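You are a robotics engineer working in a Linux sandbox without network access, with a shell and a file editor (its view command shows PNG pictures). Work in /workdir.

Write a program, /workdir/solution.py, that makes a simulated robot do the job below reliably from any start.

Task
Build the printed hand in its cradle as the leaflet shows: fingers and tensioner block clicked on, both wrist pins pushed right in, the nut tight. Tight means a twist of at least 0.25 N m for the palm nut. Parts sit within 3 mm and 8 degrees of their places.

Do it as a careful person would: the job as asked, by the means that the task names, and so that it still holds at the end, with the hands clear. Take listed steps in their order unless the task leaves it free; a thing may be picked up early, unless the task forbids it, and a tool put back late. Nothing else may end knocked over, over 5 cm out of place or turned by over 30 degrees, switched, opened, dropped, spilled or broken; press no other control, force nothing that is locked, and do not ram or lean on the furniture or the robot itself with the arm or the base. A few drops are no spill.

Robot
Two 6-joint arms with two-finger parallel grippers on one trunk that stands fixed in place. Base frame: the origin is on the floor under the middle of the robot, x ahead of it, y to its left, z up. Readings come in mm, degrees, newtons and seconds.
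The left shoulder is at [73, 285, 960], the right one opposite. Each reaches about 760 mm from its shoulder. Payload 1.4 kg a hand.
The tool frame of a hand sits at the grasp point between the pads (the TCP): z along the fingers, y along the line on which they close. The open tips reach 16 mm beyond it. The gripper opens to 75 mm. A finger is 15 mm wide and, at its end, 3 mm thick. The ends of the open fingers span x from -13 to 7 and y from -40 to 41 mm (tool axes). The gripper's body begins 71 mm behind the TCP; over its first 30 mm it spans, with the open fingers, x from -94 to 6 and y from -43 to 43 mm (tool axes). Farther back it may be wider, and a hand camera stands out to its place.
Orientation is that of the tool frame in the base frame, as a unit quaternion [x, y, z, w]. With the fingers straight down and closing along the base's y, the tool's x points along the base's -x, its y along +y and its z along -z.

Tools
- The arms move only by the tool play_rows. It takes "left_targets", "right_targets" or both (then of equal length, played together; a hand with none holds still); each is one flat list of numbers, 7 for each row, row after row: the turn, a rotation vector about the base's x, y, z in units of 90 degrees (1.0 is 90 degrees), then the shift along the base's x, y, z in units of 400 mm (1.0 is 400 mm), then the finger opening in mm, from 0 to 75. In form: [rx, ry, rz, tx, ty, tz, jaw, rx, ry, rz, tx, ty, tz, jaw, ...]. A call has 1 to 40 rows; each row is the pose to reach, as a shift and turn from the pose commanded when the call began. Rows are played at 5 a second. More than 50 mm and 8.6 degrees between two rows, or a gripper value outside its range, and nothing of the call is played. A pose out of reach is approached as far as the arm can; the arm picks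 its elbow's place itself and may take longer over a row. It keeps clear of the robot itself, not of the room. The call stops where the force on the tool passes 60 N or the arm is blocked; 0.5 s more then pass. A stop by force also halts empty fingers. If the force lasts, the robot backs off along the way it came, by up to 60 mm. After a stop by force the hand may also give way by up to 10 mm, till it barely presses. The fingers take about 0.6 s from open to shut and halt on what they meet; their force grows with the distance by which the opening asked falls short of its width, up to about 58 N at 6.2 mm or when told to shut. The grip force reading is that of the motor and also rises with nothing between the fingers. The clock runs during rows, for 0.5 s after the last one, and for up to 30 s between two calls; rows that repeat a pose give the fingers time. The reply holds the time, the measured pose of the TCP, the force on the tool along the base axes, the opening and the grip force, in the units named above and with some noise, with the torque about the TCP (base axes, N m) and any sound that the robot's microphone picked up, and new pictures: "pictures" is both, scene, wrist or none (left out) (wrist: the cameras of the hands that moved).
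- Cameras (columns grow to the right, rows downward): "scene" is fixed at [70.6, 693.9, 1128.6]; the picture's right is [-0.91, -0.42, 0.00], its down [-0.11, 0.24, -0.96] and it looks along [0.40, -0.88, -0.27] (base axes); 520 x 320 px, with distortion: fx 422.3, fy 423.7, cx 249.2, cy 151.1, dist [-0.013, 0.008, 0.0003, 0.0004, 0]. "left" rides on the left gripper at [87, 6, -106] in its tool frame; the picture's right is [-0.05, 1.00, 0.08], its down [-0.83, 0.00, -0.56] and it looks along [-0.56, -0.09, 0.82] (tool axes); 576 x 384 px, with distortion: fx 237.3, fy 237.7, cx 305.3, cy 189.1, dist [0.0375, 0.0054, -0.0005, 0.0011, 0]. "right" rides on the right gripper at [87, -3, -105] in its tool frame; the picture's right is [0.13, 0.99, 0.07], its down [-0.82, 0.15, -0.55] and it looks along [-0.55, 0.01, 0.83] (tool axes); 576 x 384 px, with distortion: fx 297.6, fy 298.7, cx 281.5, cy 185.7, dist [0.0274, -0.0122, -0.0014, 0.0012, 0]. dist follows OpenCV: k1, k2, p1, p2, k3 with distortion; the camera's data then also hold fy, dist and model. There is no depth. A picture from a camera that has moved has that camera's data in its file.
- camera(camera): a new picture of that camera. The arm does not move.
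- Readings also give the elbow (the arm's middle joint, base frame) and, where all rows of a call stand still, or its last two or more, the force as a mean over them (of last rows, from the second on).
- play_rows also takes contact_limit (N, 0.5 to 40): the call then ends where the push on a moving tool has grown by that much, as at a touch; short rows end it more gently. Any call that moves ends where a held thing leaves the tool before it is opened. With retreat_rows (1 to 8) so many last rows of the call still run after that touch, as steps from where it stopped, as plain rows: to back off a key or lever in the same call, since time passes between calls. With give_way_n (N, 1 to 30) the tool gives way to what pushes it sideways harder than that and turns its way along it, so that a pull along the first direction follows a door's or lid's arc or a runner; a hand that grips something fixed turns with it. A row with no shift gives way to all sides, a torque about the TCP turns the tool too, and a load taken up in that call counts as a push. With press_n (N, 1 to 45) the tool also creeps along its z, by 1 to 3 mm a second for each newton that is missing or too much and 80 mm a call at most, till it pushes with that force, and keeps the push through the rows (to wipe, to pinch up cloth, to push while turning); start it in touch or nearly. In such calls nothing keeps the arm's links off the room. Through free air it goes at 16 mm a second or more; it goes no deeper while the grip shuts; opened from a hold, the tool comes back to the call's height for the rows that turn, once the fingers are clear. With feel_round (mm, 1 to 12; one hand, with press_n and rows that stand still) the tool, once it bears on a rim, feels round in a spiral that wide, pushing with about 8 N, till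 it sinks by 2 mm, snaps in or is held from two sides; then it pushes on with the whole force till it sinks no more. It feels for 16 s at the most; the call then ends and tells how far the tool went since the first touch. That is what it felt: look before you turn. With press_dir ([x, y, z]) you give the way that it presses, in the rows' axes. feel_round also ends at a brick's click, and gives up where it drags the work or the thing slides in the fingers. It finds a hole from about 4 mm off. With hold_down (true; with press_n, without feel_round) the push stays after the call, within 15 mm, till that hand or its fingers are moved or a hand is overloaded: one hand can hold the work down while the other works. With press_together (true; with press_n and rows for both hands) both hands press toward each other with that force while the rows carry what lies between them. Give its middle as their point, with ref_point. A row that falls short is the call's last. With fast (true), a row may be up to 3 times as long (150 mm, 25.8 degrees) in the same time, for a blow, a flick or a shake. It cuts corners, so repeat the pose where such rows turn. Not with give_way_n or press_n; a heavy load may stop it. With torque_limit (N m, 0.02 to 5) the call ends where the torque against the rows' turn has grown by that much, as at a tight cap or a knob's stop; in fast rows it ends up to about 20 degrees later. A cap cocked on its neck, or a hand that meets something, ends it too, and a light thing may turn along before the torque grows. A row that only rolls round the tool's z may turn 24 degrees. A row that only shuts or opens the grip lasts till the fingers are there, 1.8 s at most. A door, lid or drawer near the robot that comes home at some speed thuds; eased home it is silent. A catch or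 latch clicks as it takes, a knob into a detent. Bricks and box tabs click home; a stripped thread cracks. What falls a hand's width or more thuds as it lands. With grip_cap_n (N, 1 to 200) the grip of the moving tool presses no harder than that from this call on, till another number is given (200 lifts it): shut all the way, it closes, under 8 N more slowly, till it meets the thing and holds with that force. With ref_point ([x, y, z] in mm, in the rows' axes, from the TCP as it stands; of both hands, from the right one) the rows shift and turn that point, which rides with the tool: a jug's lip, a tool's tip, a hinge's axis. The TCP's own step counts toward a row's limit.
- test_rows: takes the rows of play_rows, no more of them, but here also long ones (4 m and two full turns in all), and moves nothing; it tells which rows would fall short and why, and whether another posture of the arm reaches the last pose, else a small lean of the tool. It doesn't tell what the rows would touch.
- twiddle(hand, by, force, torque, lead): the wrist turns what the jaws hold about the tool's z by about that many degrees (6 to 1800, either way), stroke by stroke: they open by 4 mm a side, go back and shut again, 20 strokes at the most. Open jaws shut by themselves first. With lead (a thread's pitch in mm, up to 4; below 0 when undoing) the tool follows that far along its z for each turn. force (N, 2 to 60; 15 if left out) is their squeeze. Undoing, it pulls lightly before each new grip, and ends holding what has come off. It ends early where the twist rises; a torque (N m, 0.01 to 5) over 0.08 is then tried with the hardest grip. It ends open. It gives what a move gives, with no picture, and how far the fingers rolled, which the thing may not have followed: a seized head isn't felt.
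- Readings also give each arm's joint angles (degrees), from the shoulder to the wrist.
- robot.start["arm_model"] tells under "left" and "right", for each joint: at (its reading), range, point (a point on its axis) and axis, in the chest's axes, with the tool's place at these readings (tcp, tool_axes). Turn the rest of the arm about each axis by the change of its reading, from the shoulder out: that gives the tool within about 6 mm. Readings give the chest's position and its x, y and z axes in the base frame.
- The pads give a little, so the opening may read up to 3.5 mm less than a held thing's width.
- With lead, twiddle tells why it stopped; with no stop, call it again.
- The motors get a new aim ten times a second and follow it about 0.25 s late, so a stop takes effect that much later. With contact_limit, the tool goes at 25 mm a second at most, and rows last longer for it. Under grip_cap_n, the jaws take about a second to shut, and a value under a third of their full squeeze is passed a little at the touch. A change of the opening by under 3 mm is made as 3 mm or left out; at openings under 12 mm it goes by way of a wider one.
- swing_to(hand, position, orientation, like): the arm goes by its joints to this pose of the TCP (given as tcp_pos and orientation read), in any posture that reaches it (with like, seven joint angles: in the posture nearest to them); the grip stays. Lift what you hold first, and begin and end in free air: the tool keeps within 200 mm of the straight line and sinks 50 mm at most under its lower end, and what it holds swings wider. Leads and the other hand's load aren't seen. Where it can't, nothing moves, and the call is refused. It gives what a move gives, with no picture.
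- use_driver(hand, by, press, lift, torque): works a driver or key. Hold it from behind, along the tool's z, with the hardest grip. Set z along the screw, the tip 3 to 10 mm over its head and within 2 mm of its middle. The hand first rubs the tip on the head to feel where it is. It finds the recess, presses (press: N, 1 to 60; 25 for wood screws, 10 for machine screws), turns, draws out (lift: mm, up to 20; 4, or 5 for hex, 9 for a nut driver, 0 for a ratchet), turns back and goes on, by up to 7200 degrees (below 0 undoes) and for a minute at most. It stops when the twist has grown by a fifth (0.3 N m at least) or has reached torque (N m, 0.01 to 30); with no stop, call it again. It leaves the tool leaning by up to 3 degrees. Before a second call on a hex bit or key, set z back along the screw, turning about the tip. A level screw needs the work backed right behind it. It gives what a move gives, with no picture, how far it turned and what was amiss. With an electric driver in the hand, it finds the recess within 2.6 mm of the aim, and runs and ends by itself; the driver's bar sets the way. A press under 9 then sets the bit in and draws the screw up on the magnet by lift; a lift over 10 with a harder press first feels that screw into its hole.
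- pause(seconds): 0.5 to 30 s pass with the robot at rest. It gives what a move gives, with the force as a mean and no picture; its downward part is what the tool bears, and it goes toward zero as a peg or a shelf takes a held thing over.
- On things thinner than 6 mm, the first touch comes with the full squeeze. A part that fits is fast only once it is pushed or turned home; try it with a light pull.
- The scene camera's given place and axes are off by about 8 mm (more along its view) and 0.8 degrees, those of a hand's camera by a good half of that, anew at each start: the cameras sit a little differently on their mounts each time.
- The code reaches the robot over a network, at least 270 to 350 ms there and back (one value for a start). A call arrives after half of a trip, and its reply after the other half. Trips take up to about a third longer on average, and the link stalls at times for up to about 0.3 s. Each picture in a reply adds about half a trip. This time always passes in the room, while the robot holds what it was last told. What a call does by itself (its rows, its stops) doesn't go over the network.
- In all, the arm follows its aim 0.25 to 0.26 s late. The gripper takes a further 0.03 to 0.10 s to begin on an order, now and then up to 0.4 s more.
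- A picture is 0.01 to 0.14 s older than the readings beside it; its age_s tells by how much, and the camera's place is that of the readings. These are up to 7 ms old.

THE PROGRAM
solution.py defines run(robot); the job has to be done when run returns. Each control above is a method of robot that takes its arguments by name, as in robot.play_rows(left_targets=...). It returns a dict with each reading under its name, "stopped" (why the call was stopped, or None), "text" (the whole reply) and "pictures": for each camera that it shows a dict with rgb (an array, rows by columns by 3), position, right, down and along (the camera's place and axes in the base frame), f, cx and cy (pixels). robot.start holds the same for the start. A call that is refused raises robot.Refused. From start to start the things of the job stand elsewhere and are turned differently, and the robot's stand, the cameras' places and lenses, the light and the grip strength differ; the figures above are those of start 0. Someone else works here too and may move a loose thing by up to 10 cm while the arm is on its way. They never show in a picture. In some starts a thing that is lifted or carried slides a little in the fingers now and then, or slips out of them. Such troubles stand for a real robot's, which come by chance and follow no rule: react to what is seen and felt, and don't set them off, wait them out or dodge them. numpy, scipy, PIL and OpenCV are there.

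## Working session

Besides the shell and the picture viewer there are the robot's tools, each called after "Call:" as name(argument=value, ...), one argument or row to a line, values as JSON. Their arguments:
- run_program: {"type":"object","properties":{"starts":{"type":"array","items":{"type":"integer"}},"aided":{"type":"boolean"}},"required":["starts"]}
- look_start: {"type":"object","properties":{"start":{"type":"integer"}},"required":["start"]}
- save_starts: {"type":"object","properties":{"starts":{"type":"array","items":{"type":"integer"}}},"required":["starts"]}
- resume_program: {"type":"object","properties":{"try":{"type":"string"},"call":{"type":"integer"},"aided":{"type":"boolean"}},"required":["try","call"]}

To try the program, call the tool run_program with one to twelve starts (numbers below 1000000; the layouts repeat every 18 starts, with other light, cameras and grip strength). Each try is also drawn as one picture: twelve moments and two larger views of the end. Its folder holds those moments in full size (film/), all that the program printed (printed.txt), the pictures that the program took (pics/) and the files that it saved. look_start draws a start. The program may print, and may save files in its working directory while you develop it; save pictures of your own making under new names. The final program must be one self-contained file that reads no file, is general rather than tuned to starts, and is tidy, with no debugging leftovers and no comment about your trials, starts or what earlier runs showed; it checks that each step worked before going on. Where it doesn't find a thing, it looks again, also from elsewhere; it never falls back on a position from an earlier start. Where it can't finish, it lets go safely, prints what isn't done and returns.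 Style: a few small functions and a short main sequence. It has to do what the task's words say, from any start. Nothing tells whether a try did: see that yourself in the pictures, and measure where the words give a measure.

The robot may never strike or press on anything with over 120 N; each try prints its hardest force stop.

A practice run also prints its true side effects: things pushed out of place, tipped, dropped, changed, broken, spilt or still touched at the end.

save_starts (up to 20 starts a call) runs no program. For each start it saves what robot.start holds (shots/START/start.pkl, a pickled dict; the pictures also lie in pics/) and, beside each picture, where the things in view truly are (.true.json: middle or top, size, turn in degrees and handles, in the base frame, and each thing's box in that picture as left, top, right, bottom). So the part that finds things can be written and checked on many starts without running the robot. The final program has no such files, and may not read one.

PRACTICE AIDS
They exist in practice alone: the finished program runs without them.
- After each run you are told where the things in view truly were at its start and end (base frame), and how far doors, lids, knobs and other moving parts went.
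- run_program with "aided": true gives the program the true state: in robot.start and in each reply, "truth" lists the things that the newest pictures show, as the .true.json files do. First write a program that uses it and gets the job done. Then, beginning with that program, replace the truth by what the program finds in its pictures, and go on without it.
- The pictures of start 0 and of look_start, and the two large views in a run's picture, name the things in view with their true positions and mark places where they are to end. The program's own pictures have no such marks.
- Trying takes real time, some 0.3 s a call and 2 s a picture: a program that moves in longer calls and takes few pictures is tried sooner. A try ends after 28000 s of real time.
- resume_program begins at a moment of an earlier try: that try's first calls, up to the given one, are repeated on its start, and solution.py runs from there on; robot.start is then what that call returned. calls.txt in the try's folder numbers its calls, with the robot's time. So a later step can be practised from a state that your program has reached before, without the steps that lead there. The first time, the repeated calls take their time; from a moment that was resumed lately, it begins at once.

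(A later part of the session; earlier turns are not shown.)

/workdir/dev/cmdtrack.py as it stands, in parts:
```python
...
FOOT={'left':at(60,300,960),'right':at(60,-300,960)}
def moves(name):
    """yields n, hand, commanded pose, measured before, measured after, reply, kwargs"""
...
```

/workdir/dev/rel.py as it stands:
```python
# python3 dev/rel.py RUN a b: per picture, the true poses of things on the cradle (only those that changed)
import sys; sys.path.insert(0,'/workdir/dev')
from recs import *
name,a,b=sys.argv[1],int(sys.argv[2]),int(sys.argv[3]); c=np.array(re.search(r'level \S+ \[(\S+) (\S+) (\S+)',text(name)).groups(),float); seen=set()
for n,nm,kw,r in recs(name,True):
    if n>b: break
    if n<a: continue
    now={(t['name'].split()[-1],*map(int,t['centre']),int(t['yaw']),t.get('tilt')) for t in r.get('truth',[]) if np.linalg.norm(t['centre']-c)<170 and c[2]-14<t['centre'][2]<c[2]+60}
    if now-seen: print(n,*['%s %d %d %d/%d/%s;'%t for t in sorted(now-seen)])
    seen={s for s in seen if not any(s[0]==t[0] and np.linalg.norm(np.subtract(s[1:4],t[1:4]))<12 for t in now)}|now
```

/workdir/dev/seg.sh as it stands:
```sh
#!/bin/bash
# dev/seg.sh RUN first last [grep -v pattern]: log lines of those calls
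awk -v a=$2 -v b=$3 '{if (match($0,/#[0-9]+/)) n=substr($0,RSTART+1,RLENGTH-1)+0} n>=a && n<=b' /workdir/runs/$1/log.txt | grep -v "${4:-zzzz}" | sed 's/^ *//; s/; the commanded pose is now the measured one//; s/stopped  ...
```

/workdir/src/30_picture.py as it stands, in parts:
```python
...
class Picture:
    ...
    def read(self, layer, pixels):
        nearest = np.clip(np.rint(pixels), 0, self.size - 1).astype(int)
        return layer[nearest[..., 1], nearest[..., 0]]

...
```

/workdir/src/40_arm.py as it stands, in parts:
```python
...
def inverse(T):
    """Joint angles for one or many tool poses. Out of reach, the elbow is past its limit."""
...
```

```bash
cd /workdir && python3 dev/brief.py 021 && dev/seg.sh 021_start38 455 560 "press\|stops so"
```

```text
38:  | 58 palmL. | 91 gl+Ls. | 150 ylsL. | 189 olsL. | 225 rl+LLLLLL < did not go in>+sL. | 450 plLLLLLL < did not go in>+Ls. | 595 gt+Ls. | 649 yt+Ls. | 712 otLBbBb < did not click>+LbBbBb < did not click>+LBbBb < did not click>+LbBbs. | 1066 rtLs. | 1104 pt <nd was held up>+ <nd was held up>+ <nd was held up>+ <nd was held up>+ <nd was held up> FAIL | 1150 tbL. | 1185 coverL. | 1224 nutLwwwwwwwwwwww. | 1459 cuff <he grip missed>+LLLLL. | 1560 fwpL. | 1590 swpL.tt | 1643 tbLs.T!tt
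39: NO:yellow tip  | 77 palmL. | 108 glLBs. | 178 ylLs. | 217 olLs. | 254 rlLs. | 290 plLLs. | 343 gtLs. < was not found> < was not found> < was not found> < was not found> < was not found> FAIL | 775 ot+LbBbBb < did not click>+LBbB < did not click>+LBbBbs. | 1080 rtLs. | 1122 pt+LLs. | 1196 tb?+??+L. | 1332 coverL. | 1372 nutLwwwwwwwww. | 1547 cuff+LLLLLL < did not go in>+L. | 1726 fwpL. | 1764 swpL.tT!T! | 1822 tbLLLLLL < did not go in>+LLsL.T!T!T!T!
45:  | 57 palmL. | 89 gl+LbBs. | 170 yl?++Ls. | 227 olLs. | 263 rl+Ls. | 336 pl+LLLLbs(pop)s. | 469 gt+LLs. | 543 ytLs. | 573 otLs. | 610 rt+Ls. | 657 ptLs. | 692 tbL. | 726 coverL. | 764 nut+Lwwwwwwwwwww. | 1004 cuff+L. | 1064 fwpL. | 1099 swp+L.T!tT!T! | 1195 tbLs.T!T!T!T!
47:  | 41 palmLL. | 83 glLs. | 114 yl+LbBbBb < did not click>+LbBbBb < did not click>+LbBbBb < did not click>+LbBbBb < did not click>+D <e measured one> FAIL
48:  | 42 palm+D <e measured one>++L. | 168 glLLbBs. | 240 yl+LLs. | 322 olLs. | 357 rl+Ls. | 412 plLs. | 455 gtLs. | 494 yt+LLLs. | 581 ot+LLs. | 673 rtLs. | 707 ptLs. | 747 tb+L. | 815 cover <he grip missed> <not be reached> <not be reached> <not be reached> <not be reached> FAIL | 909 nut+LLLLLL < did not go in> <nd was held up> <nd was held up> <nd was held up> <nd was held up> FAILb(thud)
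51:  | 41 palmD <e measured one>+L. | 92 gl+LbBs. | 174 yl+L(pop)Bs. | 260 ol+Ls. | 314 rl+?+Ls. | 375 plLLLLLL < did not go in>+D(thud) <e measured one>++Ls. | 557 gtLLBbBb < did not click>+LbBbBb < did not click>+LbBbBb < did not click>+LbBbBb < did not click>+LBbBb < did not click> FAIL | 1034 yt?+?D <e measured one>++++++++ <d not be taken>++++++++ <d not be taken>++++++++ <d not be taken>++++++++ <d not be taken> FAIL | 1696 otLs. | 1735 rtLs. | 1782 pt+Ls. | 1831 tb+L. | 1890 coverLL. | 1932 nutLwwwwwwwwwww. | 2152 cuff+L. | 2212 fwp+L. | 2274 swp+L.tT!t | 2356 tbLs.T!T!t
#456 confirm True e=0.64 c=0.38 lat 0.3 ray -1.7 rot 0.9 | true [3.3 -1.7 1.2] -161 0
#465 hold w=14.0 e=0.65 c=0.41 lat 0.8 ray -1.6 rot 1.1 [-0.9 0.1 -0.2 -0.8 -0.2 0.7] | true [3.2 -1.7 -0.0] -161 0
#467 hold w=14.0 e=0.57 c=0.60 lat 0.0 ray -0.7 rot 0.4 [-0.8 -0.2 -0.0 -0.8 -0.1 0.6] | true [1.1 1.3 0.2] -95 1
#473 hold w=14.0 e=0.57 c=0.58 lat 0.2 ray -1.4 rot 1.3 [-1.2 -0.0 -0.1 -0.7 -0.1 0.5] | true [1.7 1.9 0.8] -94 2
#479 hold w=14.0 e=0.48 c=0.59 lat 0.1 ray -0.1 rot 1.0 [-1.5 0.1 -0.0 -0.8 -0.1 0.5] | true [1.3 1.7 0.9] -94 2
#479 LOWER purple link [0.1 0.1 -0.7 -1.1 0.8 9.8] base [-0.1 -0.3 -0.2 0.1 -0.4 0.3]
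#481 hold w=14.0 e=0.45 c=0.60 lat 0.1 ray -0.1 rot 0.8 [-2.0 0.5 0.1 -0.8 -0.2 0.6] | true [1.6 1.9 1.2] -94 2
#484 hold w=14.0 e=0.51 c=0.58 lat 0.1 ray -0.8 rot 0.5 [-1.8 0.5 -0.0 -0.7 -0.2 0.5] | true [1.4 2.0 0.8] -94 2
#492 hold w=14.0 e=0.45 c=0.59 lat 0.1 ray -0.2 rot 0.7 [-2.0 0.4 0.1 -0.7 -0.2 0.5] | true [0.9 1.6 1.0] -93 2
#492 LOWER purple link [0.3 -0.4 -0.4 -1.5 0.3 10.6] base [-0.1 -0.3 0.5 0.3 -0.1 0.3]
#494 hold w=14.0 e=0.50 c=0.60 lat 0.0 ray -0.8 rot 0.3 [-2.3 0.4 0.2 -0.7 -0.2 0.4] | true [1.1 1.6 1.1] -93 2
#496 hold w=14.0 e=0.49 c=0.54 lat 0.2 ray -0.9 rot 1.5 [-1.8 0.4 -0.1 -0.7 -0.2 0.4] | true [1.0 1.8 0.8] -93 3
#510 hold w=14.0 e=0.47 c=0.57 lat 0.0 ray 0.5 rot 0.5 [-1.9 0.2 0.0 -0.7 -0.2 0.4] | true [1.0 1.9 0.7] -93 3
#510 LOWER purple link [-0.3 -0.6 0.0 -0.1 1.0 8.8] base [-0.0 -0.2 0.9 0.4 -0.1 0.3]
#512 hold w=14.0 e=0.54 c=0.58 lat 0.0 ray -1.0 rot 0.7 [-2.4 0.5 0.3 -0.7 -0.3 0.3] | true [1.6 2.1 0.9] -92 3
#513 hold w=14.0 e=0.48 c=0.57 lat 0.1 ray -0.8 rot 0.7 [-2.6 0.5 0.3 -0.6 -0.3 0.3] | true [1.7 2.2 0.9] -92 3
#518 hold w=14.0 e=0.42 c=0.59 lat 0.0 ray -0.4 rot 0.3 [-2.6 0.4 0.2 -0.6 -0.3 0.3] | true [1.6 1.4 0.5] -92 3
#518 LOWER purple link [0.1 -0.6 0.3 -1.6 0.5 11.1] base [-0.1 -0.2 0.8 0.3 -0.3 0.4]
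#520 hold w=14.0 e=0.46 c=0.56 lat 0.1 ray -0.5 rot 0.8 [-2.0 0.3 0.1 -0.6 -0.3 0.3] | true [1.3 1.8 0.6] -92 3
#522 hold w=14.0 e=0.53 c=0.56 lat 0.0 ray 0.1 rot 0.6 [-1.7 0.1 0.1 -0.6 -0.2 0.3] | true [1.3 1.9 0.4] -92 3
#532 hold w=14.0 e=0.52 c=0.56 lat 0.0 ray -0.5 rot 0.4 [-1.6 0.2 0.0 -0.6 -0.2 0.2] | true [1.9 2.2 0.5] -93 2
#532 LOWER purple link [-0.1 0.1 -0.1 -0.3 -1.9 13.2] base [0.1 -0.3 0.8 0.3 -0.2 0.3]
#534 hold w=14.0 e=0.48 c=0.58 lat 0.1 ray 0.4 rot 0.2 [-1.6 0.1 -0.0 -0.6 -0.2 0.2] | true [1.5 1.4 1.0] -93 2
#539 hold w=14.0 e=0.52 c=0.54 lat 0.1 ray 0.1 rot 0.6 [-1.8 0.3 0.1 -0.6 -0.2 0.2] | true [1.9 1.6 0.3] -93 2
#545 hold w=14.0 e=0.45 c=0.57 lat 0.0 ray -0.4 rot 0.5 [-2.0 0.4 0.1 -0.6 -0.2 0.2] | true [1.8 2.3 0.6] -93 2
#545 LOWER purple link [0.3 -0.1 -0.1 -0.4 0.8 9.2] base [-0.1 -0.2 0.9 0.4 -0.2 0.3]
purple link: it did not go in
#549 hold w=14.0 e=0.68 c=0.41 lat 0.1 ray -0.7 rot 0.9 [-1.3 0.3 -0.1 -0.6 -0.2 0.2] | true [2.4 1.6 -0.7] -136 2
#557 find purple link 1v 0.36 [314 -660 747 -0 0] | true [1.2 1.3 1.4] -136 0
#557 t=95 PLAN purple link at [314 -660 747 -0 0] right cost 2 w 14 lean 12  
#559 confirm True e=0.66 c=0.40 lat 0.2 ray -3.2 rot 0.9 | true [1.4 1.3 1.4] -136 0
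```

```bash
cd /workdir && python3 dev/pics.py 021_start38 473 479 510 532 -c 2 -s 2 --crop 130 90 470 384; dev/seg.sh 021_start38 448 455 "press\|stops so"; dev/seg.sh 021_start38 557 596 "stops so"; cat dev/calls.py dev/recs.py dev/replay.py
```

```text
4 (1176, 1360, 3)
#450 RESULT red link e=0.56 c=0.52 lat 2.6 ray 0.4 rot 2.2 [0.1 -0.1 -0.3 0.6 0.3 0.0] | true [-0.2 0.8 0.5] -95 0
#450 FAST red link True real=804
#450 t=81 PLAN purple link at [223 37 747 -25 0] right cost 4 w 14 lean -0  
#452 confirm True e=0.65 c=0.53 lat 0.4 ray -1.1 rot 1.2 | true [3.0 -1.8 1.2] -161 0
#557 find purple link 1v 0.36 [314 -660 747 -0 0] | true [1.2 1.3 1.4] -136 0
#557 t=95 PLAN purple link at [314 -660 747 -0 0] right cost 2 w 14 lean 12  
#559 confirm True e=0.66 c=0.40 lat 0.2 ray -3.2 rot 0.9 | true [1.4 1.3 1.4] -136 0
#562 confirm True e=0.74 c=0.36 lat 0.6 ray -1.0 rot 2.1 | true [1.4 0.9 1.5] -136 0
#570 hold w=13.9 e=0.70 c=0.35 lat 1.5 ray -0.3 rot 1.9 [-1.1 -0.0 -1.2 -0.8 0.0 -1.5] | true [2.1 1.1 0.1] -136 1
#572 hold w=13.9 e=0.61 c=0.47 lat 0.2 ray -0.5 rot 1.6 [-1.6 0.4 0.0 -0.8 -0.2 -1.5] | true [1.4 2.0 1.1] -94 1
#577 hold w=13.9 e=0.53 c=0.52 lat 0.3 ray 0.5 rot 0.5 [-1.8 0.5 0.1 -0.9 -0.3 -1.5] | true [1.7 1.7 1.0] -93 2
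#586 hold w=13.9 e=0.48 c=0.54 lat 0.2 ray -1.0 rot 1.1 [-1.8 0.6 -0.1 -0.9 -0.3 -1.5] | true [1.0 2.2 1.2] -93 2
#586 LOWER purple link [-0.1 -0.5 -0.0 0.2 0.3 3.5] base [-0.2 0.0 0.9 0.4 -0.2 0.5]
#587 press 12 [2 2 15] [-0.12 -0.05 0.05] [0.2 0.1 -0.1 0.5 1.0 1.1] 
#588 press 22 [1 1 21] [-0.15 -0.04 0.01] [0.1 0.3 0.0 2.3 0.9 2.0] 
#589 press 32 [2 1 26] [-0.12 -0.16 0.08] [-0.8 1.4 -0.1 6.5 4.3 5.3] 
#590 play_rows F=[1.9, 0.9, 33.3] w=13.9 heard: snap
#590 press 42 [2 1 33] [-0.17 -0.14 0.05] [-0.9 1.5 -0.0 8.2 4.8 5.9] SNAP
#595 RESULT purple link e=0.54 c=0.46 lat 2.8 ray -0.6 rot 1.6 [0.1 -0.1 -0.2 0.5 0.3 0.1] | true [0.6 1.9 1.5] -93 0
#595 FAST purple link True real=1014
#595 t=100 PLAN green tip at [259 -597 747 101 0] right cost 0 w 14 lean 12  relay [341 -634 747 -150 0]
# python3 dev/calls.py RUN first last [words]: z/force per move, truth of things whose name has one of the words per picture
import pickle,zlib,sys,numpy as np
name,a,b=sys.argv[1],int(sys.argv[2]),int(sys.argv[3]); words=sys.argv[4:]
f=open(f'/workdir/runs/{name}/log.pkl','rb'); n=0; tcp=np.zeros(3)
while n<=b:
    try: z=pickle.load(f)
    except EOFError: break
    if n>=a:
        nm,kw,r=pickle.loads(zlib.decompress(z))
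        if nm=='camera': print(f'\n{n} PIC',r.get('heard',''),[(t['name'][:9],*map(int,t['centre']),int(t['yaw']),t.get('tilt')) for t in r.get('truth',[]) if any(w in t['name'] for w in words) and np.linalg.norm(t['centre']-tcp)<110])
        else:
            h=kw.get('hand') or ('left' if 'left_targets' in kw else 'right'); tcp=np.array(r[h+'_tcp_pos'])
            print(f"{n}:z{tcp[2]:.1f} F{r[h+'_ft_force'][2]:.0f} w{r[h+'_opening']:.0f}{r.get('heard','')}",end=' ')
    n+=1
import pickle,zlib,re,sys,numpy as np
def recs(name,pics=None):
    f=open(f'/workdir/runs/{name}/log.pkl','rb'); n=-1
    while True:
        try: z=pickle.load(f)
        except EOFError: return
        n+=1
        if pics is None or pics==(len(z)>20000): yield (n,*pickle.loads(zlib.decompress(z)))
def text(name): return open(f'/workdir/runs/{name}/log.txt').read()
def scale_of(name): return float(re.search(r'scale (\S+)',text(name))[1])
# offline replay of a logged run with the current solution.py (dev build). b=replay('008_start18', 38) stops before call 39.
import sys,pickle,json,zlib
exec(compile(open('/workdir/solution.py').read(),'solution.py','exec'))
class Stop(BaseException): pass
def records(name):
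    f=open(f'/workdir/runs/{name}/log.pkl','rb')
    while True:
        try: yield pickle.loads(zlib.decompress(pickle.load(f)))
        except EOFError: return
class Replay:
    replay=1
    class Refused(Exception): pass
    def __init__(s,name,last): s.it=records(name); s.start=next(s.it)[2]; s.n=0; s.last=last
    nxt=None; prev=None
    def peek(s):
        if s.nxt is None:
            try: s.nxt=next(s.it)
            except StopIteration: raise Stop()
        return s.nxt
    def take(s):
        out=s.peek(); s.nxt=None; s.n+=1; LOG.n=s.n-1
        if s.n>s.last: raise Stop()
        if out[0]!='camera': s.prev=out[2]
        return out[2]
    def __getattr__(s,name):
        def call(**kw):
            if name=='camera':
                while s.peek()[0]!='camera': B.arm.note(s.take())
                return s.take()
            nm,k,r=s.peek()
            if 'grip_cap_n' in kw:
                while nm=='play_rows' and 'grip_cap_n' not in k: B.arm.note(s.take()); nm,k,r=s.peek()
            if nm==name and ('grip_cap_n' in k)==('grip_cap_n' in kw): return s.take()
            LOG.n=s.n-1
            return {**(s.prev or s.start),'stopped':None}
        return call
_init=Builder.__init__
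def _init2(b,r): globals()['B']=b; _init(b,r)
Builder.__init__=_init2
_plan0=plan
def replay(name,last=10**9):
    import re
    R={int(m[0]):list(map(float,m[1].split())) for m in re.findall(r'#(\d+) t=\d+ PLAN.*relay \[(.*)\]',open(f'/workdir/runs/{name}/log.txt').read())}
    def plan2(*a):
        g,relay=_plan0(*a); r=R.get(LOG.n)
        if relay is not None and r and norm(relay[:2,3]-r[:2])>3: relay=at(*r[:2],0,r[3]-yaw_of(relay))@at(*-relay[:2,3])@relay
        return g,relay
    globals()['plan']=plan2
    try: run(Replay(name,last))
    except Stop: pass
    return B
def overlay(w,view,things=None,k=2,crop=None,poses=None):
    im=cv2.resize(view.rgb.astype(np.uint8),None,fx=k,fy=k,interpolation=cv2.INTER_CUBIC)
    for t in things or w.things:
        if t.frame:
            seen=w.seen_from(view,t.pose()); idx,_=w.open_edges(view,t,seen)
            for u,v in (view.pixels(moved(seen,t.shape.points[idx]))+.5)*k-.5: im[min(int(round(v)),im.shape[0]-1),min(int(round(u)),im.shape[1]-1)]=(0,255,255)
    return im if crop is None else im[crop[1]*k:crop[3]*k,crop[0]*k:crop[2]*k]
def show(ims,cols=2,out='/workdir/v/a.png'):
    ims=list(ims); h=max(i.shape[0] for i in ims); w=max(i.shape[1] for i in ims)
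    S=np.zeros((h*((len(ims)+cols-1)//cols),w*min(cols,len(ims)),3),np.uint8)
    for i,im in enumerate(ims): S[i//cols*h:i//cols*h+im.shape[0],i%cols*w:i%cols*w+im.shape[1]]=im
    cv2.imwrite(out,S[...,::-1])
```

View /workdir/v/a.png

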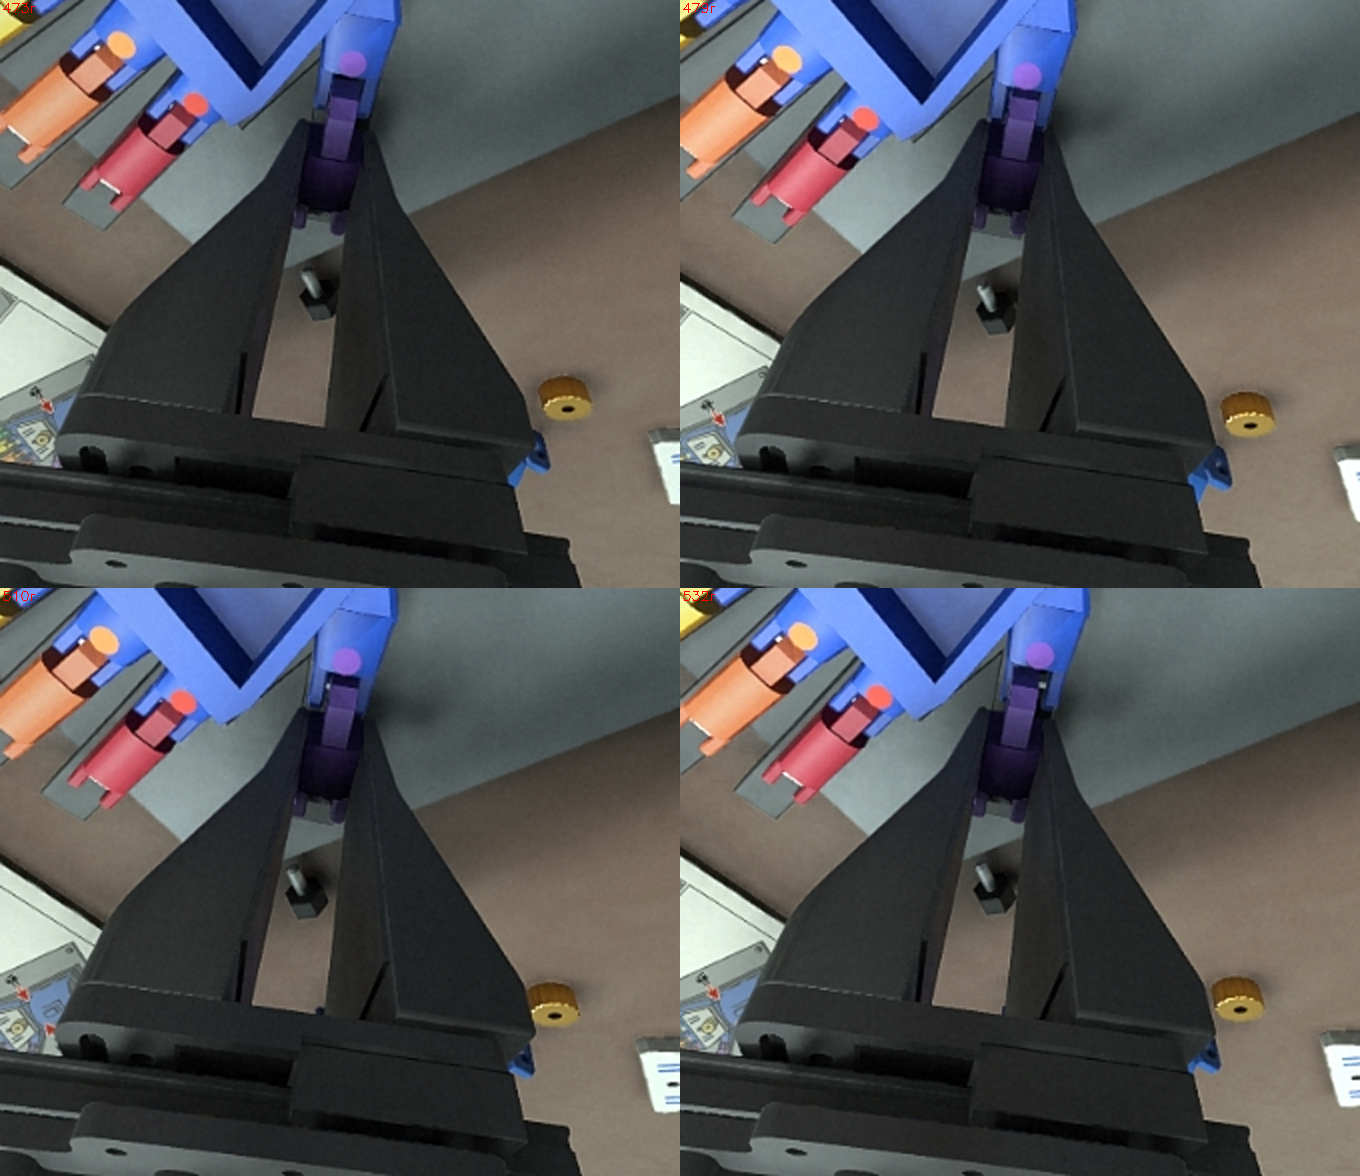

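```bash
cd /workdir && cat > dev/lows.py <<'E'
# python3 dev/lows.py RUNPREFIX.. : lateral offsets at LOWER per part, successes and failures
import sys,re,glob,collections,numpy as np
D=collections.defaultdict(list)
for p in sys.argv[1:]:
  for f in sorted(glob.glob(f'/workdir/runs/{p}*/log.txt')):
    for m in re.finditer(r'LOWER ([a-z ]+) \[(.*?)\]',open(f).read()): D[m[1]].append((f.split('start')[1].split('/')[0],*map(float,m[2].split())))
for k,v in D.items():
    pin='pin' in k
    ok=[r for r in v if (abs(r[4]) if pin else r[6])<4.5]; bad=[r for r in v if r not in ok]
    a=np.array([r[1:] for r in ok])
    print(f'{k:16s} ok {len(ok)} mean',a.mean(0).round(1) if len(ok) else '','sd',a.std(0)[3:].round(1) if len(ok) else '')
    if bad: print('      bad',' '.join('%s:(%.1f,%.1f|%.0f)'%(r[0],*r[4:]) for r in bad))
E
python3 dev/lows.py 021
```

```text
palm             ok 6 mean [ 0.  -0.2  0.  -0.2  0.   1.8] sd [0.4 0.3 0.3]
      bad 47:(-1.2,-0.3|6)
green link       ok 6 mean [-0.  -0.5 -0.   0.3 -0.7  1.5] sd [0.5 0.3 1.3]
      bad 48:(-1.3,-1.1|16)
yellow link      ok 9 mean [-0.3 -0.1  0.1 -0.1 -0.5  1.1] sd [0.9 0.3 0.7]
      bad 48:(-3.5,-2.8|14)
orange link      ok 5 mean [-0.  -0.1  0.1 -0.3  0.   1.3] sd [0.7 0.2 0.5]
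red link         ok 5 mean [ 0.2 -0.3  0.  -0.3  0.2  1.4] sd [0.7 0.1 0.8]
      bad 38:(-6.1,0.9|17) 38:(-5.8,0.7|17) 38:(-5.2,0.8|16) 38:(-4.7,0.8|17) 38:(-4.2,0.6|16) 38:(-3.6,0.5|16)
purple link      ok 5 mean [ 0.1 -0.3 -0.   0.2  0.2  2. ] sd [0.2 0.3 0.9]
      bad 38:(-1.1,0.8|10) 38:(-1.5,0.3|11) 38:(-0.1,1.0|9) 38:(-1.6,0.5|11) 38:(-0.3,-1.9|13) 38:(-0.4,0.8|9) 39:(-1.1,0.5|7) 45:(-3.9,2.0|16) 45:(-3.4,1.6|15) 45:(-3.1,1.4|15) 51:(2.0,-0.1|9) 51:(2.0,-0.2|9) 51:(0.7,0.2|10) 51:(1.7,0.3|8) 51:(-0.2,-2.5|15) 51:(1.7,0.8|9)
green tip        ok 9 mean [ 0.  -0.1  0.1  0.4  0.1 -0.3] sd [1.  0.4 1.6]
      bad 45:(0.4,-0.1|5) 51:(-0.2,0.1|14)
yellow tip       ok 3 mean [-0.3 -0.4 -0.4 -0.   0.3  0.6] sd [0.7 0.2 0.2]
      bad 48:(-1.7,-0.4|8) 48:(-2.0,-1.0|6)
orange tip       ok 11 mean [-0.1 -0.   0.2 -0.2  0.   0.9] sd [1.1 0.3 1. ]
red tip          ok 5 mean [-0.  -0.2  0.1  0.4 -0.2  0.9] sd [0.3 0.2 0.6]
tendon bar       ok 5 mean [-0.3  0.2 -0.1 -0.   0.2  0.8] sd [0.5 0.5 0.3]
cover            ok 4 mean [ 0.  -0.2  0.1 -0.1 -0.4  1.8] sd [0.4 0.7 0.4]
      bad 51:(-0.3,-0.9|10)
nut              ok 5 mean [-0.2  0.   0.1  0.  -0.9  1.9] sd [0.6 0.8 1.4]
      bad 48:(-1.1,-0.6|6) 48:(-0.7,-1.7|5) 48:(-2.5,-0.2|7) 48:(-1.4,-1.1|8) 48:(-0.3,0.2|7)
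cuff             ok 4 mean [-0.6 -0.2 -0.5 -0.1 -0.4  2.2] sd [0.5 0.7 0.5]
      bad 38:(-1.2,1.8|23) 38:(-5.9,-0.5|7) 38:(-2.7,2.8|22) 38:(-2.5,-2.9|22) 39:(-2.8,0.4|7) 39:(-8.7,0.3|10) 39:(2.6,0.9|21) 39:(0.6,-2.7|23) 39:(-7.2,0.2|8) 39:(2.3,2.9|21)
first wrist pin  ok 4 mean [ 0.  -0.3 -1.  -0.2  0.4  1.1] sd [0.2 0.3 0.9]
second wrist pin ok 4 mean [-0.2 -0.2  0.6 -0.8 -0.1  0. ] sd [0.5 0.7 0.4]
tensioner block  ok 4 mean [ 0.  -0.2 -0.2 -0.5  0.   1.8] sd [0.7 0.2 0.3]
      bad 39:(-0.7,1.4|10) 39:(-3.1,1.0|10) 39:(-4.4,1.5|10) 39:(-2.3,-1.5|11) 39:(-0.4,-1.7|10) 39:(0.4,0.8|8) 39:(2.3,-0.2|10) 39:(2.1,-0.0|10)
purple tip       ok 4 mean [ 0.3 -0.1 -0.2  0.3  0.1  1.1] sd [0.3 0.2 0.1]
      bad 39:(0.9,-2.7|12)
```

```bash
cd /workdir && dev/seg.sh 021_start38 225 330 "stops so" | head -40; cat dev/cmdtrack.py
```

```text
#225 RESULT orange link e=0.56 c=0.34 lat 2.1 ray 0.4 rot 2.2 [0.1 -0.1 -1.0 0.6 0.5 0.0] | true [-1.4 0.2 -0.2] -95 0
#225 FAST orange link True real=454
#225 t=67 PLAN red link at [401 124 748 136 0] left cost 0 w 14 lean 12  relay [420 3 748 60 0]
#230 confirm True e=0.63 c=0.43 lat 0.9 ray -1.8 rot 1.4 | true [-2.1 -0.9 0.7] 36 0
#233 confirm True e=0.60 c=0.42 lat 0.7 ray -4.2 rot 0.9 | true [-1.6 -1.7 0.9] 36 0
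#238 hold w=14.0 e=0.58 c=0.47 lat 0.3 ray -1.4 rot 2.1 [1.5 -1.1 -0.3 -1.0 0.1 0.2] | true [-1.9 -1.0 0.3] 37 1
#240 hold w=13.9 e=0.58 c=0.60 lat 0.2 ray -3.9 rot 3.1 [0.6 1.0 0.6 -1.3 -0.1 -0.2] | true [-0.6 0.9 1.0] -40 2
#245 t=68 PLAN red link at [420 3 748 60 0] right cost 2 w 14 lean 12  
#251 confirm True e=0.67 c=0.82 lat 0.5 ray -0.5 rot 2.1 | true [-0.5 1.0 0.4] -41 0
#254 confirm True e=0.69 c=0.84 lat 0.5 ray -1.1 rot 1.1 | true [-0.4 1.4 0.4] -41 0
#260 hold w=13.9 e=0.69 c=0.73 lat 0.8 ray 1.0 rot 1.8 [-1.5 0.0 -0.0 -1.6 -0.4 -0.2] | true [0.0 1.6 -0.1] -41 0
#262 hold w=13.9 e=0.64 c=0.46 lat 0.2 ray 1.2 rot 1.1 [-0.9 -0.8 -0.0 -1.6 -0.2 -0.2] | true [0.9 0.8 -1.1] -94 2
#271 hold w=13.9 e=0.56 c=0.45 lat 0.1 ray 0.4 rot 1.9 [-0.6 -0.3 -0.5 -1.8 -0.1 -0.2] | true [1.6 0.7 -0.5] -94 2
#284 hold w=13.9 e=0.57 c=0.43 lat 0.3 ray 0.3 rot 2.1 [-0.4 0.4 -0.9 -1.8 -0.1 -0.2] | true [1.0 1.1 -0.1] -95 2
#284 LOWER red link [0.0 1.7 0.6 -6.1 0.9 16.7] base [-0.1 -0.2 -0.8 0.8 0.4 0.3]
#286 hold w=13.9 e=0.58 c=0.42 lat 0.2 ray 0.1 rot 1.5 [-0.2 1.6 -1.5 -2.0 0.1 -0.1] | true [1.0 1.0 -0.0] -95 2
#296 hold w=13.9 e=0.65 c=0.38 lat 0.1 ray -0.0 rot 0.3 [-0.2 1.4 -1.5 -2.0 0.1 -0.1] | true [1.3 0.6 -0.8] -96 0
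#309 hold w=13.9 e=0.63 c=0.40 lat 0.0 ray -0.0 rot 0.3 [-0.2 1.5 -1.5 -2.0 0.1 -0.2] | true [0.7 0.5 -0.4] -95 0
#309 LOWER red link [0.3 1.0 0.4 -5.8 0.7 16.8] base [-0.1 -0.2 -0.9 0.9 0.5 0.3]
#311 hold w=13.9 e=0.64 c=0.41 lat 0.1 ray -0.0 rot 0.2 [-0.4 1.6 -1.4 -2.1 0.1 -0.2] | true [0.5 0.3 -0.4] -95 1
#320 hold w=13.9 e=0.63 c=0.40 lat 0.1 ray 0.1 rot 0.4 [-0.3 1.8 -1.4 -2.1 0.1 -0.2] | true [0.3 0.2 -0.2] -96 1
exec(open('/workdir/dev/views.py').read()); import sys; sys.path.insert(0,'/workdir/dev')
from recs import *
def P(r,h):
    T=at(*r[h+'_tcp_pos']); T[:3,:3]=Rotation.from_quat(r[h+'_orientation']).as_matrix(); return T
FOOT={'left':at(60,300,960),'right':at(60,-300,960)}
def moves(name):
    """yields n, hand, commanded pose, measured before, measured after, reply, kwargs"""
    start=next(recs(name))[3]; C={h:P(start,h) for h in FOOT}; M=dict(C)
    for n,nm,k,r in recs(name,False):
        if nm=='swing_to':
            h=k['hand']; C[h]=at(*k['position']); C[h][:3,:3]=Rotation.from_quat(k['orientation']).as_matrix()
        elif nm=='play_rows':
            h='left' if 'left_targets' in k else 'right'; row=np.array(k[h+'_targets'][-7:]); T=pose(row[:3]*90)@C[h]; T[:3,3]=C[h][:3,3]+row[3:6]*400; C[h]=T
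            yield n,h,T,M[h],P(r,h),r,k
        M[h]=P(r,h)
```

```bash
cd /workdir && cat > dev/jt.py <<'E'
# python3 dev/jt.py RUN a b : per move: measured joints, aim - measured, force
exec(open('/workdir/dev/cmdtrack.py').read())
name,a,b=sys.argv[1],int(sys.argv[2]),int(sys.argv[3])
f=lambda v,p=1:'['+' '.join('%.*f'%(p,x) for x in v)+']'
for n,h,C,M0,M1,r,k in moves(name):
    if n>b: break
    if n>=a:
        qa,q=inverse(inv(FOOT[h])@C),inverse(inv(FOOT[h])@M1)
        print(n,h[0],len(k[h+'_targets'])//7,'q',f(q),'aim-q',f(qa-q),'p',f(M1[:3,3]),'F',f(r[h+'_ft_force'],0),'w%.0f'%r[h+'_opening'],r.get('heard',''),(r['stopped'] or '')[:30])
E
python3 dev/jt.py 021_start38 261 296
```

```text
261 r 16 q [-2.6 27.2 88.0 55.4 -0.6 -7.1] aim-q [-0.1 0.2 1.3 -0.8 0.1 0.3] p [424.6 -320.1 843.3] F [1 -0 0] w14  
263 r 4 q [-2.7 32.0 92.3 48.9 -1.4 -7.1] aim-q [-0.3 1.7 1.5 -2.3 -0.5 -0.1] p [412.9 -318.3 797.8] F [-1 1 12] w14  
264 r 1 q [-2.8 31.6 92.9 48.2 -1.6 -7.2] aim-q [-0.3 0.6 1.1 -3.4 -0.4 -0.3] p [413.2 -318.1 798.1] F [-1 1 8] w14  
265 r 1 q [-2.9 31.6 93.0 48.0 -1.7 -7.2] aim-q [-0.2 2.1 -0.1 -3.3 -0.1 -0.5] p [413.4 -318.5 798.0] F [-4 0 7] w14  
266 r 1 q [-2.8 32.6 91.3 49.3 -1.5 -7.3] aim-q [-0.2 1.9 0.3 -4.6 0.1 -0.6] p [416.1 -318.7 797.7] F [-5 1 7] w14  
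267 r 1 q [-2.8 31.8 92.5 48.0 -1.5 -7.3] aim-q [-0.2 0.6 1.2 -3.2 0.0 -0.6] p [415.8 -318.7 798.0] F [2 1 6] w14  
268 r 1 q [-2.9 31.7 92.7 47.8 -1.5 -7.2] aim-q [-0.2 0.9 0.8 -3.0 0.0 -0.6] p [415.8 -319.0 797.9] F [2 1 8] w14  
269 r 1 q [-2.8 31.8 92.5 47.9 -1.5 -7.3] aim-q [-0.3 1.7 0.3 -3.2 0.0 -0.6] p [415.9 -318.9 797.8] F [-1 1 7] w14  
270 r 1 q [-2.8 31.8 92.5 47.9 -1.5 -7.3] aim-q [-0.3 1.5 0.3 -3.2 -0.0 -0.5] p [415.9 -319.0 797.8] F [-2 1 7] w14  
272 r 1 q [-3.1 31.9 92.5 47.9 -1.7 -6.9] aim-q [-0.4 2.4 0.8 -3.9 -0.4 -0.1] p [415.8 -319.4 797.5] F [-2 1 11] w14  
273 r 1 q [-3.2 31.8 92.7 47.7 -1.9 -6.7] aim-q [-0.3 2.9 1.0 -3.7 -0.3 -0.1] p [415.8 -319.4 797.4] F [-2 1 13] w14  
274 r 1 q [-3.2 32.0 92.4 48.1 -1.9 -6.8] aim-q [-0.2 2.9 1.3 -4.0 -0.1 0.0] p [415.8 -319.4 797.4] F [-4 1 11] w14  
275 r 1 q [-3.0 31.7 92.8 47.6 -1.7 -6.4] aim-q [-0.4 3.1 1.5 -3.6 -0.2 -0.3] p [415.4 -318.6 797.3] F [-4 0 13] w14  
276 r 1 q [-3.2 31.9 92.5 47.9 -1.9 -6.9] aim-q [-0.3 3.0 1.1 -3.9 -0.1 -0.4] p [415.7 -319.6 797.4] F [-4 1 13] w14  
277 r 1 q [-3.2 31.9 92.5 47.9 -1.9 -6.9] aim-q [-0.2 3.0 1.6 -3.9 0.1 -0.1] p [415.7 -319.6 797.4] F [0 0 14] w14  
278 r 1 q [-3.1 31.9 92.6 47.8 -1.8 -6.8] aim-q [-0.1 3.0 1.9 -3.8 0.1 0.1] p [415.6 -319.5 797.3] F [-0 1 14] w14  
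279 r 1 q [-3.2 31.8 92.8 47.7 -1.8 -6.8] aim-q [-0.1 3.1 1.9 -3.6 0.1 0.3] p [415.5 -319.6 797.3] F [0 1 16] w14  
280 r 1 q [-3.1 31.7 92.9 47.5 -1.7 -6.4] aim-q [-0.1 3.2 1.4 -3.5 -0.1 0.0] p [415.6 -319.3 797.4] F [-1 -0 14] w14  
281 r 1 q [-3.2 31.7 92.8 47.5 -1.8 -6.5] aim-q [-0.1 3.2 0.9 -3.5 -0.2 -0.3] p [415.7 -319.6 797.3] F [-4 1 13] w14  
282 r 1 q [-3.1 31.8 92.8 47.5 -1.8 -6.7] aim-q [-0.1 3.7 1.2 -4.2 -0.2 -0.4] p [415.8 -318.8 797.1] F [-2 -0 15] w14  
283 r 4 q [-3.1 31.9 92.6 47.8 -1.9 -6.8] aim-q [-0.1 4.5 2.1 -4.3 -0.1 -0.3] p [415.6 -318.8 796.9] F [-1 0 20] w14  
285 r 4 q [-3.1 31.9 92.6 47.8 -1.9 -6.8] aim-q [-0.0 3.1 1.3 -2.8 -0.2 -0.4] p [415.7 -318.8 797.2] F [-1 0 14] w14  
287 r 1 q [-3.5 30.3 95.1 44.9 -2.3 -6.0] aim-q [-0.3 1.5 1.1 -3.2 -0.7 0.2] p [415.6 -319.5 797.7] F [1 -1 9] w14  
288 r 1 q [-3.5 30.5 94.8 45.2 -2.3 -5.9] aim-q [-0.3 2.9 0.4 -3.5 -0.9 0.1] p [415.7 -319.4 797.5] F [-5 -0 11] w14  
289 r 1 q [-3.5 30.5 94.8 45.2 -2.3 -5.9] aim-q [-0.4 2.9 0.4 -3.5 -1.2 0.1] p [415.7 -319.4 797.5] F [-3 -0 11] w14  
290 r 1 q [-3.7 30.4 94.9 45.1 -2.8 -5.9] aim-q [-0.2 2.9 0.3 -3.4 -0.9 0.1] p [415.7 -319.6 797.5] F [-4 0 12] w14  
291 r 1 q [-3.4 30.7 94.4 45.7 -2.7 -5.9] aim-q [-0.1 2.5 0.6 -3.9 -0.6 -0.0] p [416.1 -318.0 797.7] F [-3 0 10] w14  
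292 r 1 q [-3.6 30.5 94.6 45.5 -2.7 -5.9] aim-q [-0.1 1.7 1.3 -3.8 -0.4 -0.1] p [415.6 -318.8 797.8] F [0 -0 10] w14  
293 r 1 q [-3.5 30.4 94.8 45.3 -2.6 -5.8] aim-q [-0.1 2.2 1.3 -3.5 -0.3 -0.3] p [415.5 -318.3 797.7] F [-1 1 12] w14  
294 r 1 q [-3.5 30.4 94.8 45.3 -2.6 -5.9] aim-q [-0.2 2.6 1.0 -3.5 -0.2 -0.5] p [415.5 -318.5 797.7] F [-1 0 11] w14  
295 r 1 q [-3.7 30.4 94.9 45.1 -2.6 -5.9] aim-q [-0.0 2.7 0.8 -3.4 -0.2 -0.5] p [415.6 -319.7 797.6] F [-3 0 10] w14  
```

```bash
cd /workdir && python3 dev/pics.py 021_start38 262 271 284 309 -c 2 -s 1.2; python3 dev/jt.py 021_start38 432 447; python3 dev/rel.py 021_start38 260 286
```

```text
4 (922, 1382, 3)
432 r 1 q [-3.0 31.1 94.0 46.1 -2.1 -7.3] aim-q [0.1 0.3 0.7 -2.6 -0.1 -0.6] p [415.9 -318.0 797.0] F [2 1 3] w14  
433 r 1 q [-2.9 31.2 93.8 46.3 -2.0 -7.3] aim-q [0.1 1.9 -0.4 -2.9 -0.1 -0.6] p [416.1 -317.5 796.7] F [-5 1 7] w14  
434 r 1 q [-2.9 31.4 93.5 46.5 -2.0 -7.4] aim-q [0.1 2.1 -0.6 -3.1 -0.1 -0.6] p [416.7 -317.8 796.9] F [-4 -0 6] w14  
435 r 1 q [-2.8 32.1 93.3 44.0 -2.0 -7.2] aim-q [0.0 1.2 -0.5 -0.6 -0.2 -0.6] p [426.9 -317.7 793.4] F [-2 -0 1] w14  
436 r 1 q [-3.0 31.5 93.5 45.0 -2.1 -7.5] aim-q [0.1 -0.7 -0.6 0.9 -0.2 -0.5] p [422.7 -318.9 795.9] F [3 0 -2] w14  
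438 r 1 q [-3.0 31.6 93.5 45.4 -2.2 -7.1] aim-q [-0.2 -0.7 0.1 0.2 -0.3 0.3] p [421.2 -317.9 795.9] F [2 1 -1] w14  
439 r 1 q [-3.2 31.4 94.0 44.6 -2.2 -6.8] aim-q [-0.2 -0.6 -0.2 0.2 -0.2 0.2] p [421.1 -318.6 794.8] F [-0 -0 -0] w14  
440 r 1 q [-3.3 32.3 93.8 44.3 -2.2 -6.8] aim-q [-0.1 0.7 -0.3 -0.0 -0.2 0.2] p [421.2 -319.5 790.3] F [-1 1 2] w14  
441 r 1 q [-3.3 33.0 93.9 43.6 -2.3 -6.7] aim-q [-0.0 0.4 0.1 -0.0 -0.1 0.1] p [421.5 -319.2 785.6] F [-1 0 1] w14  
442 r 1 q [-3.1 33.0 94.1 43.0 -2.2 -6.7] aim-q [-0.2 -0.2 0.2 -0.1 -0.1 -0.0] p [423.0 -318.1 784.9] F [1 1 0] w14  
443 r 1 q [-3.3 33.5 94.2 42.6 -2.2 -6.7] aim-q [-0.0 0.9 0.3 -0.4 -0.1 -0.0] p [422.1 -319.4 781.8] F [-1 -0 2] w14 snap 
444 r 4 q [-3.1 33.5 94.2 42.6 -2.4 -6.9] aim-q [-0.1 1.1 0.9 -0.1 -0.0 0.1] p [422.2 -318.3 781.6] F [-0 -0 4] w14  
446 r 4 q [-3.1 33.5 94.2 42.6 -2.2 -6.7] aim-q [-0.1 1.0 -0.1 -0.1 -0.4 -0.2] p [422.4 -318.4 781.7] F [-2 0 3] w14  
447 r 3 q [-3.1 33.5 94.2 42.6 -2.2 -6.7] aim-q [-0.1 1.0 -0.1 -0.1 -0.4 -0.2] p [422.4 -318.5 781.7] F [-3 0 2] w20  
260 bar 360 -467 754/103/0; link 416 -395 774/-93/0; link 428 -370 774/-94/0; link 432 -343 774/-95/0; palm 366 -342 783/-94/0; pin 439 -226 755/-110/90; tip 197 -332 756/-137/0;
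271 link 416 -395 774/-94/0; link 423 -317 789/-94/2; link 428 -370 774/-95/0; link 433 -344 774/-95/0;
284 link 423 -317 789/-95/2;
```

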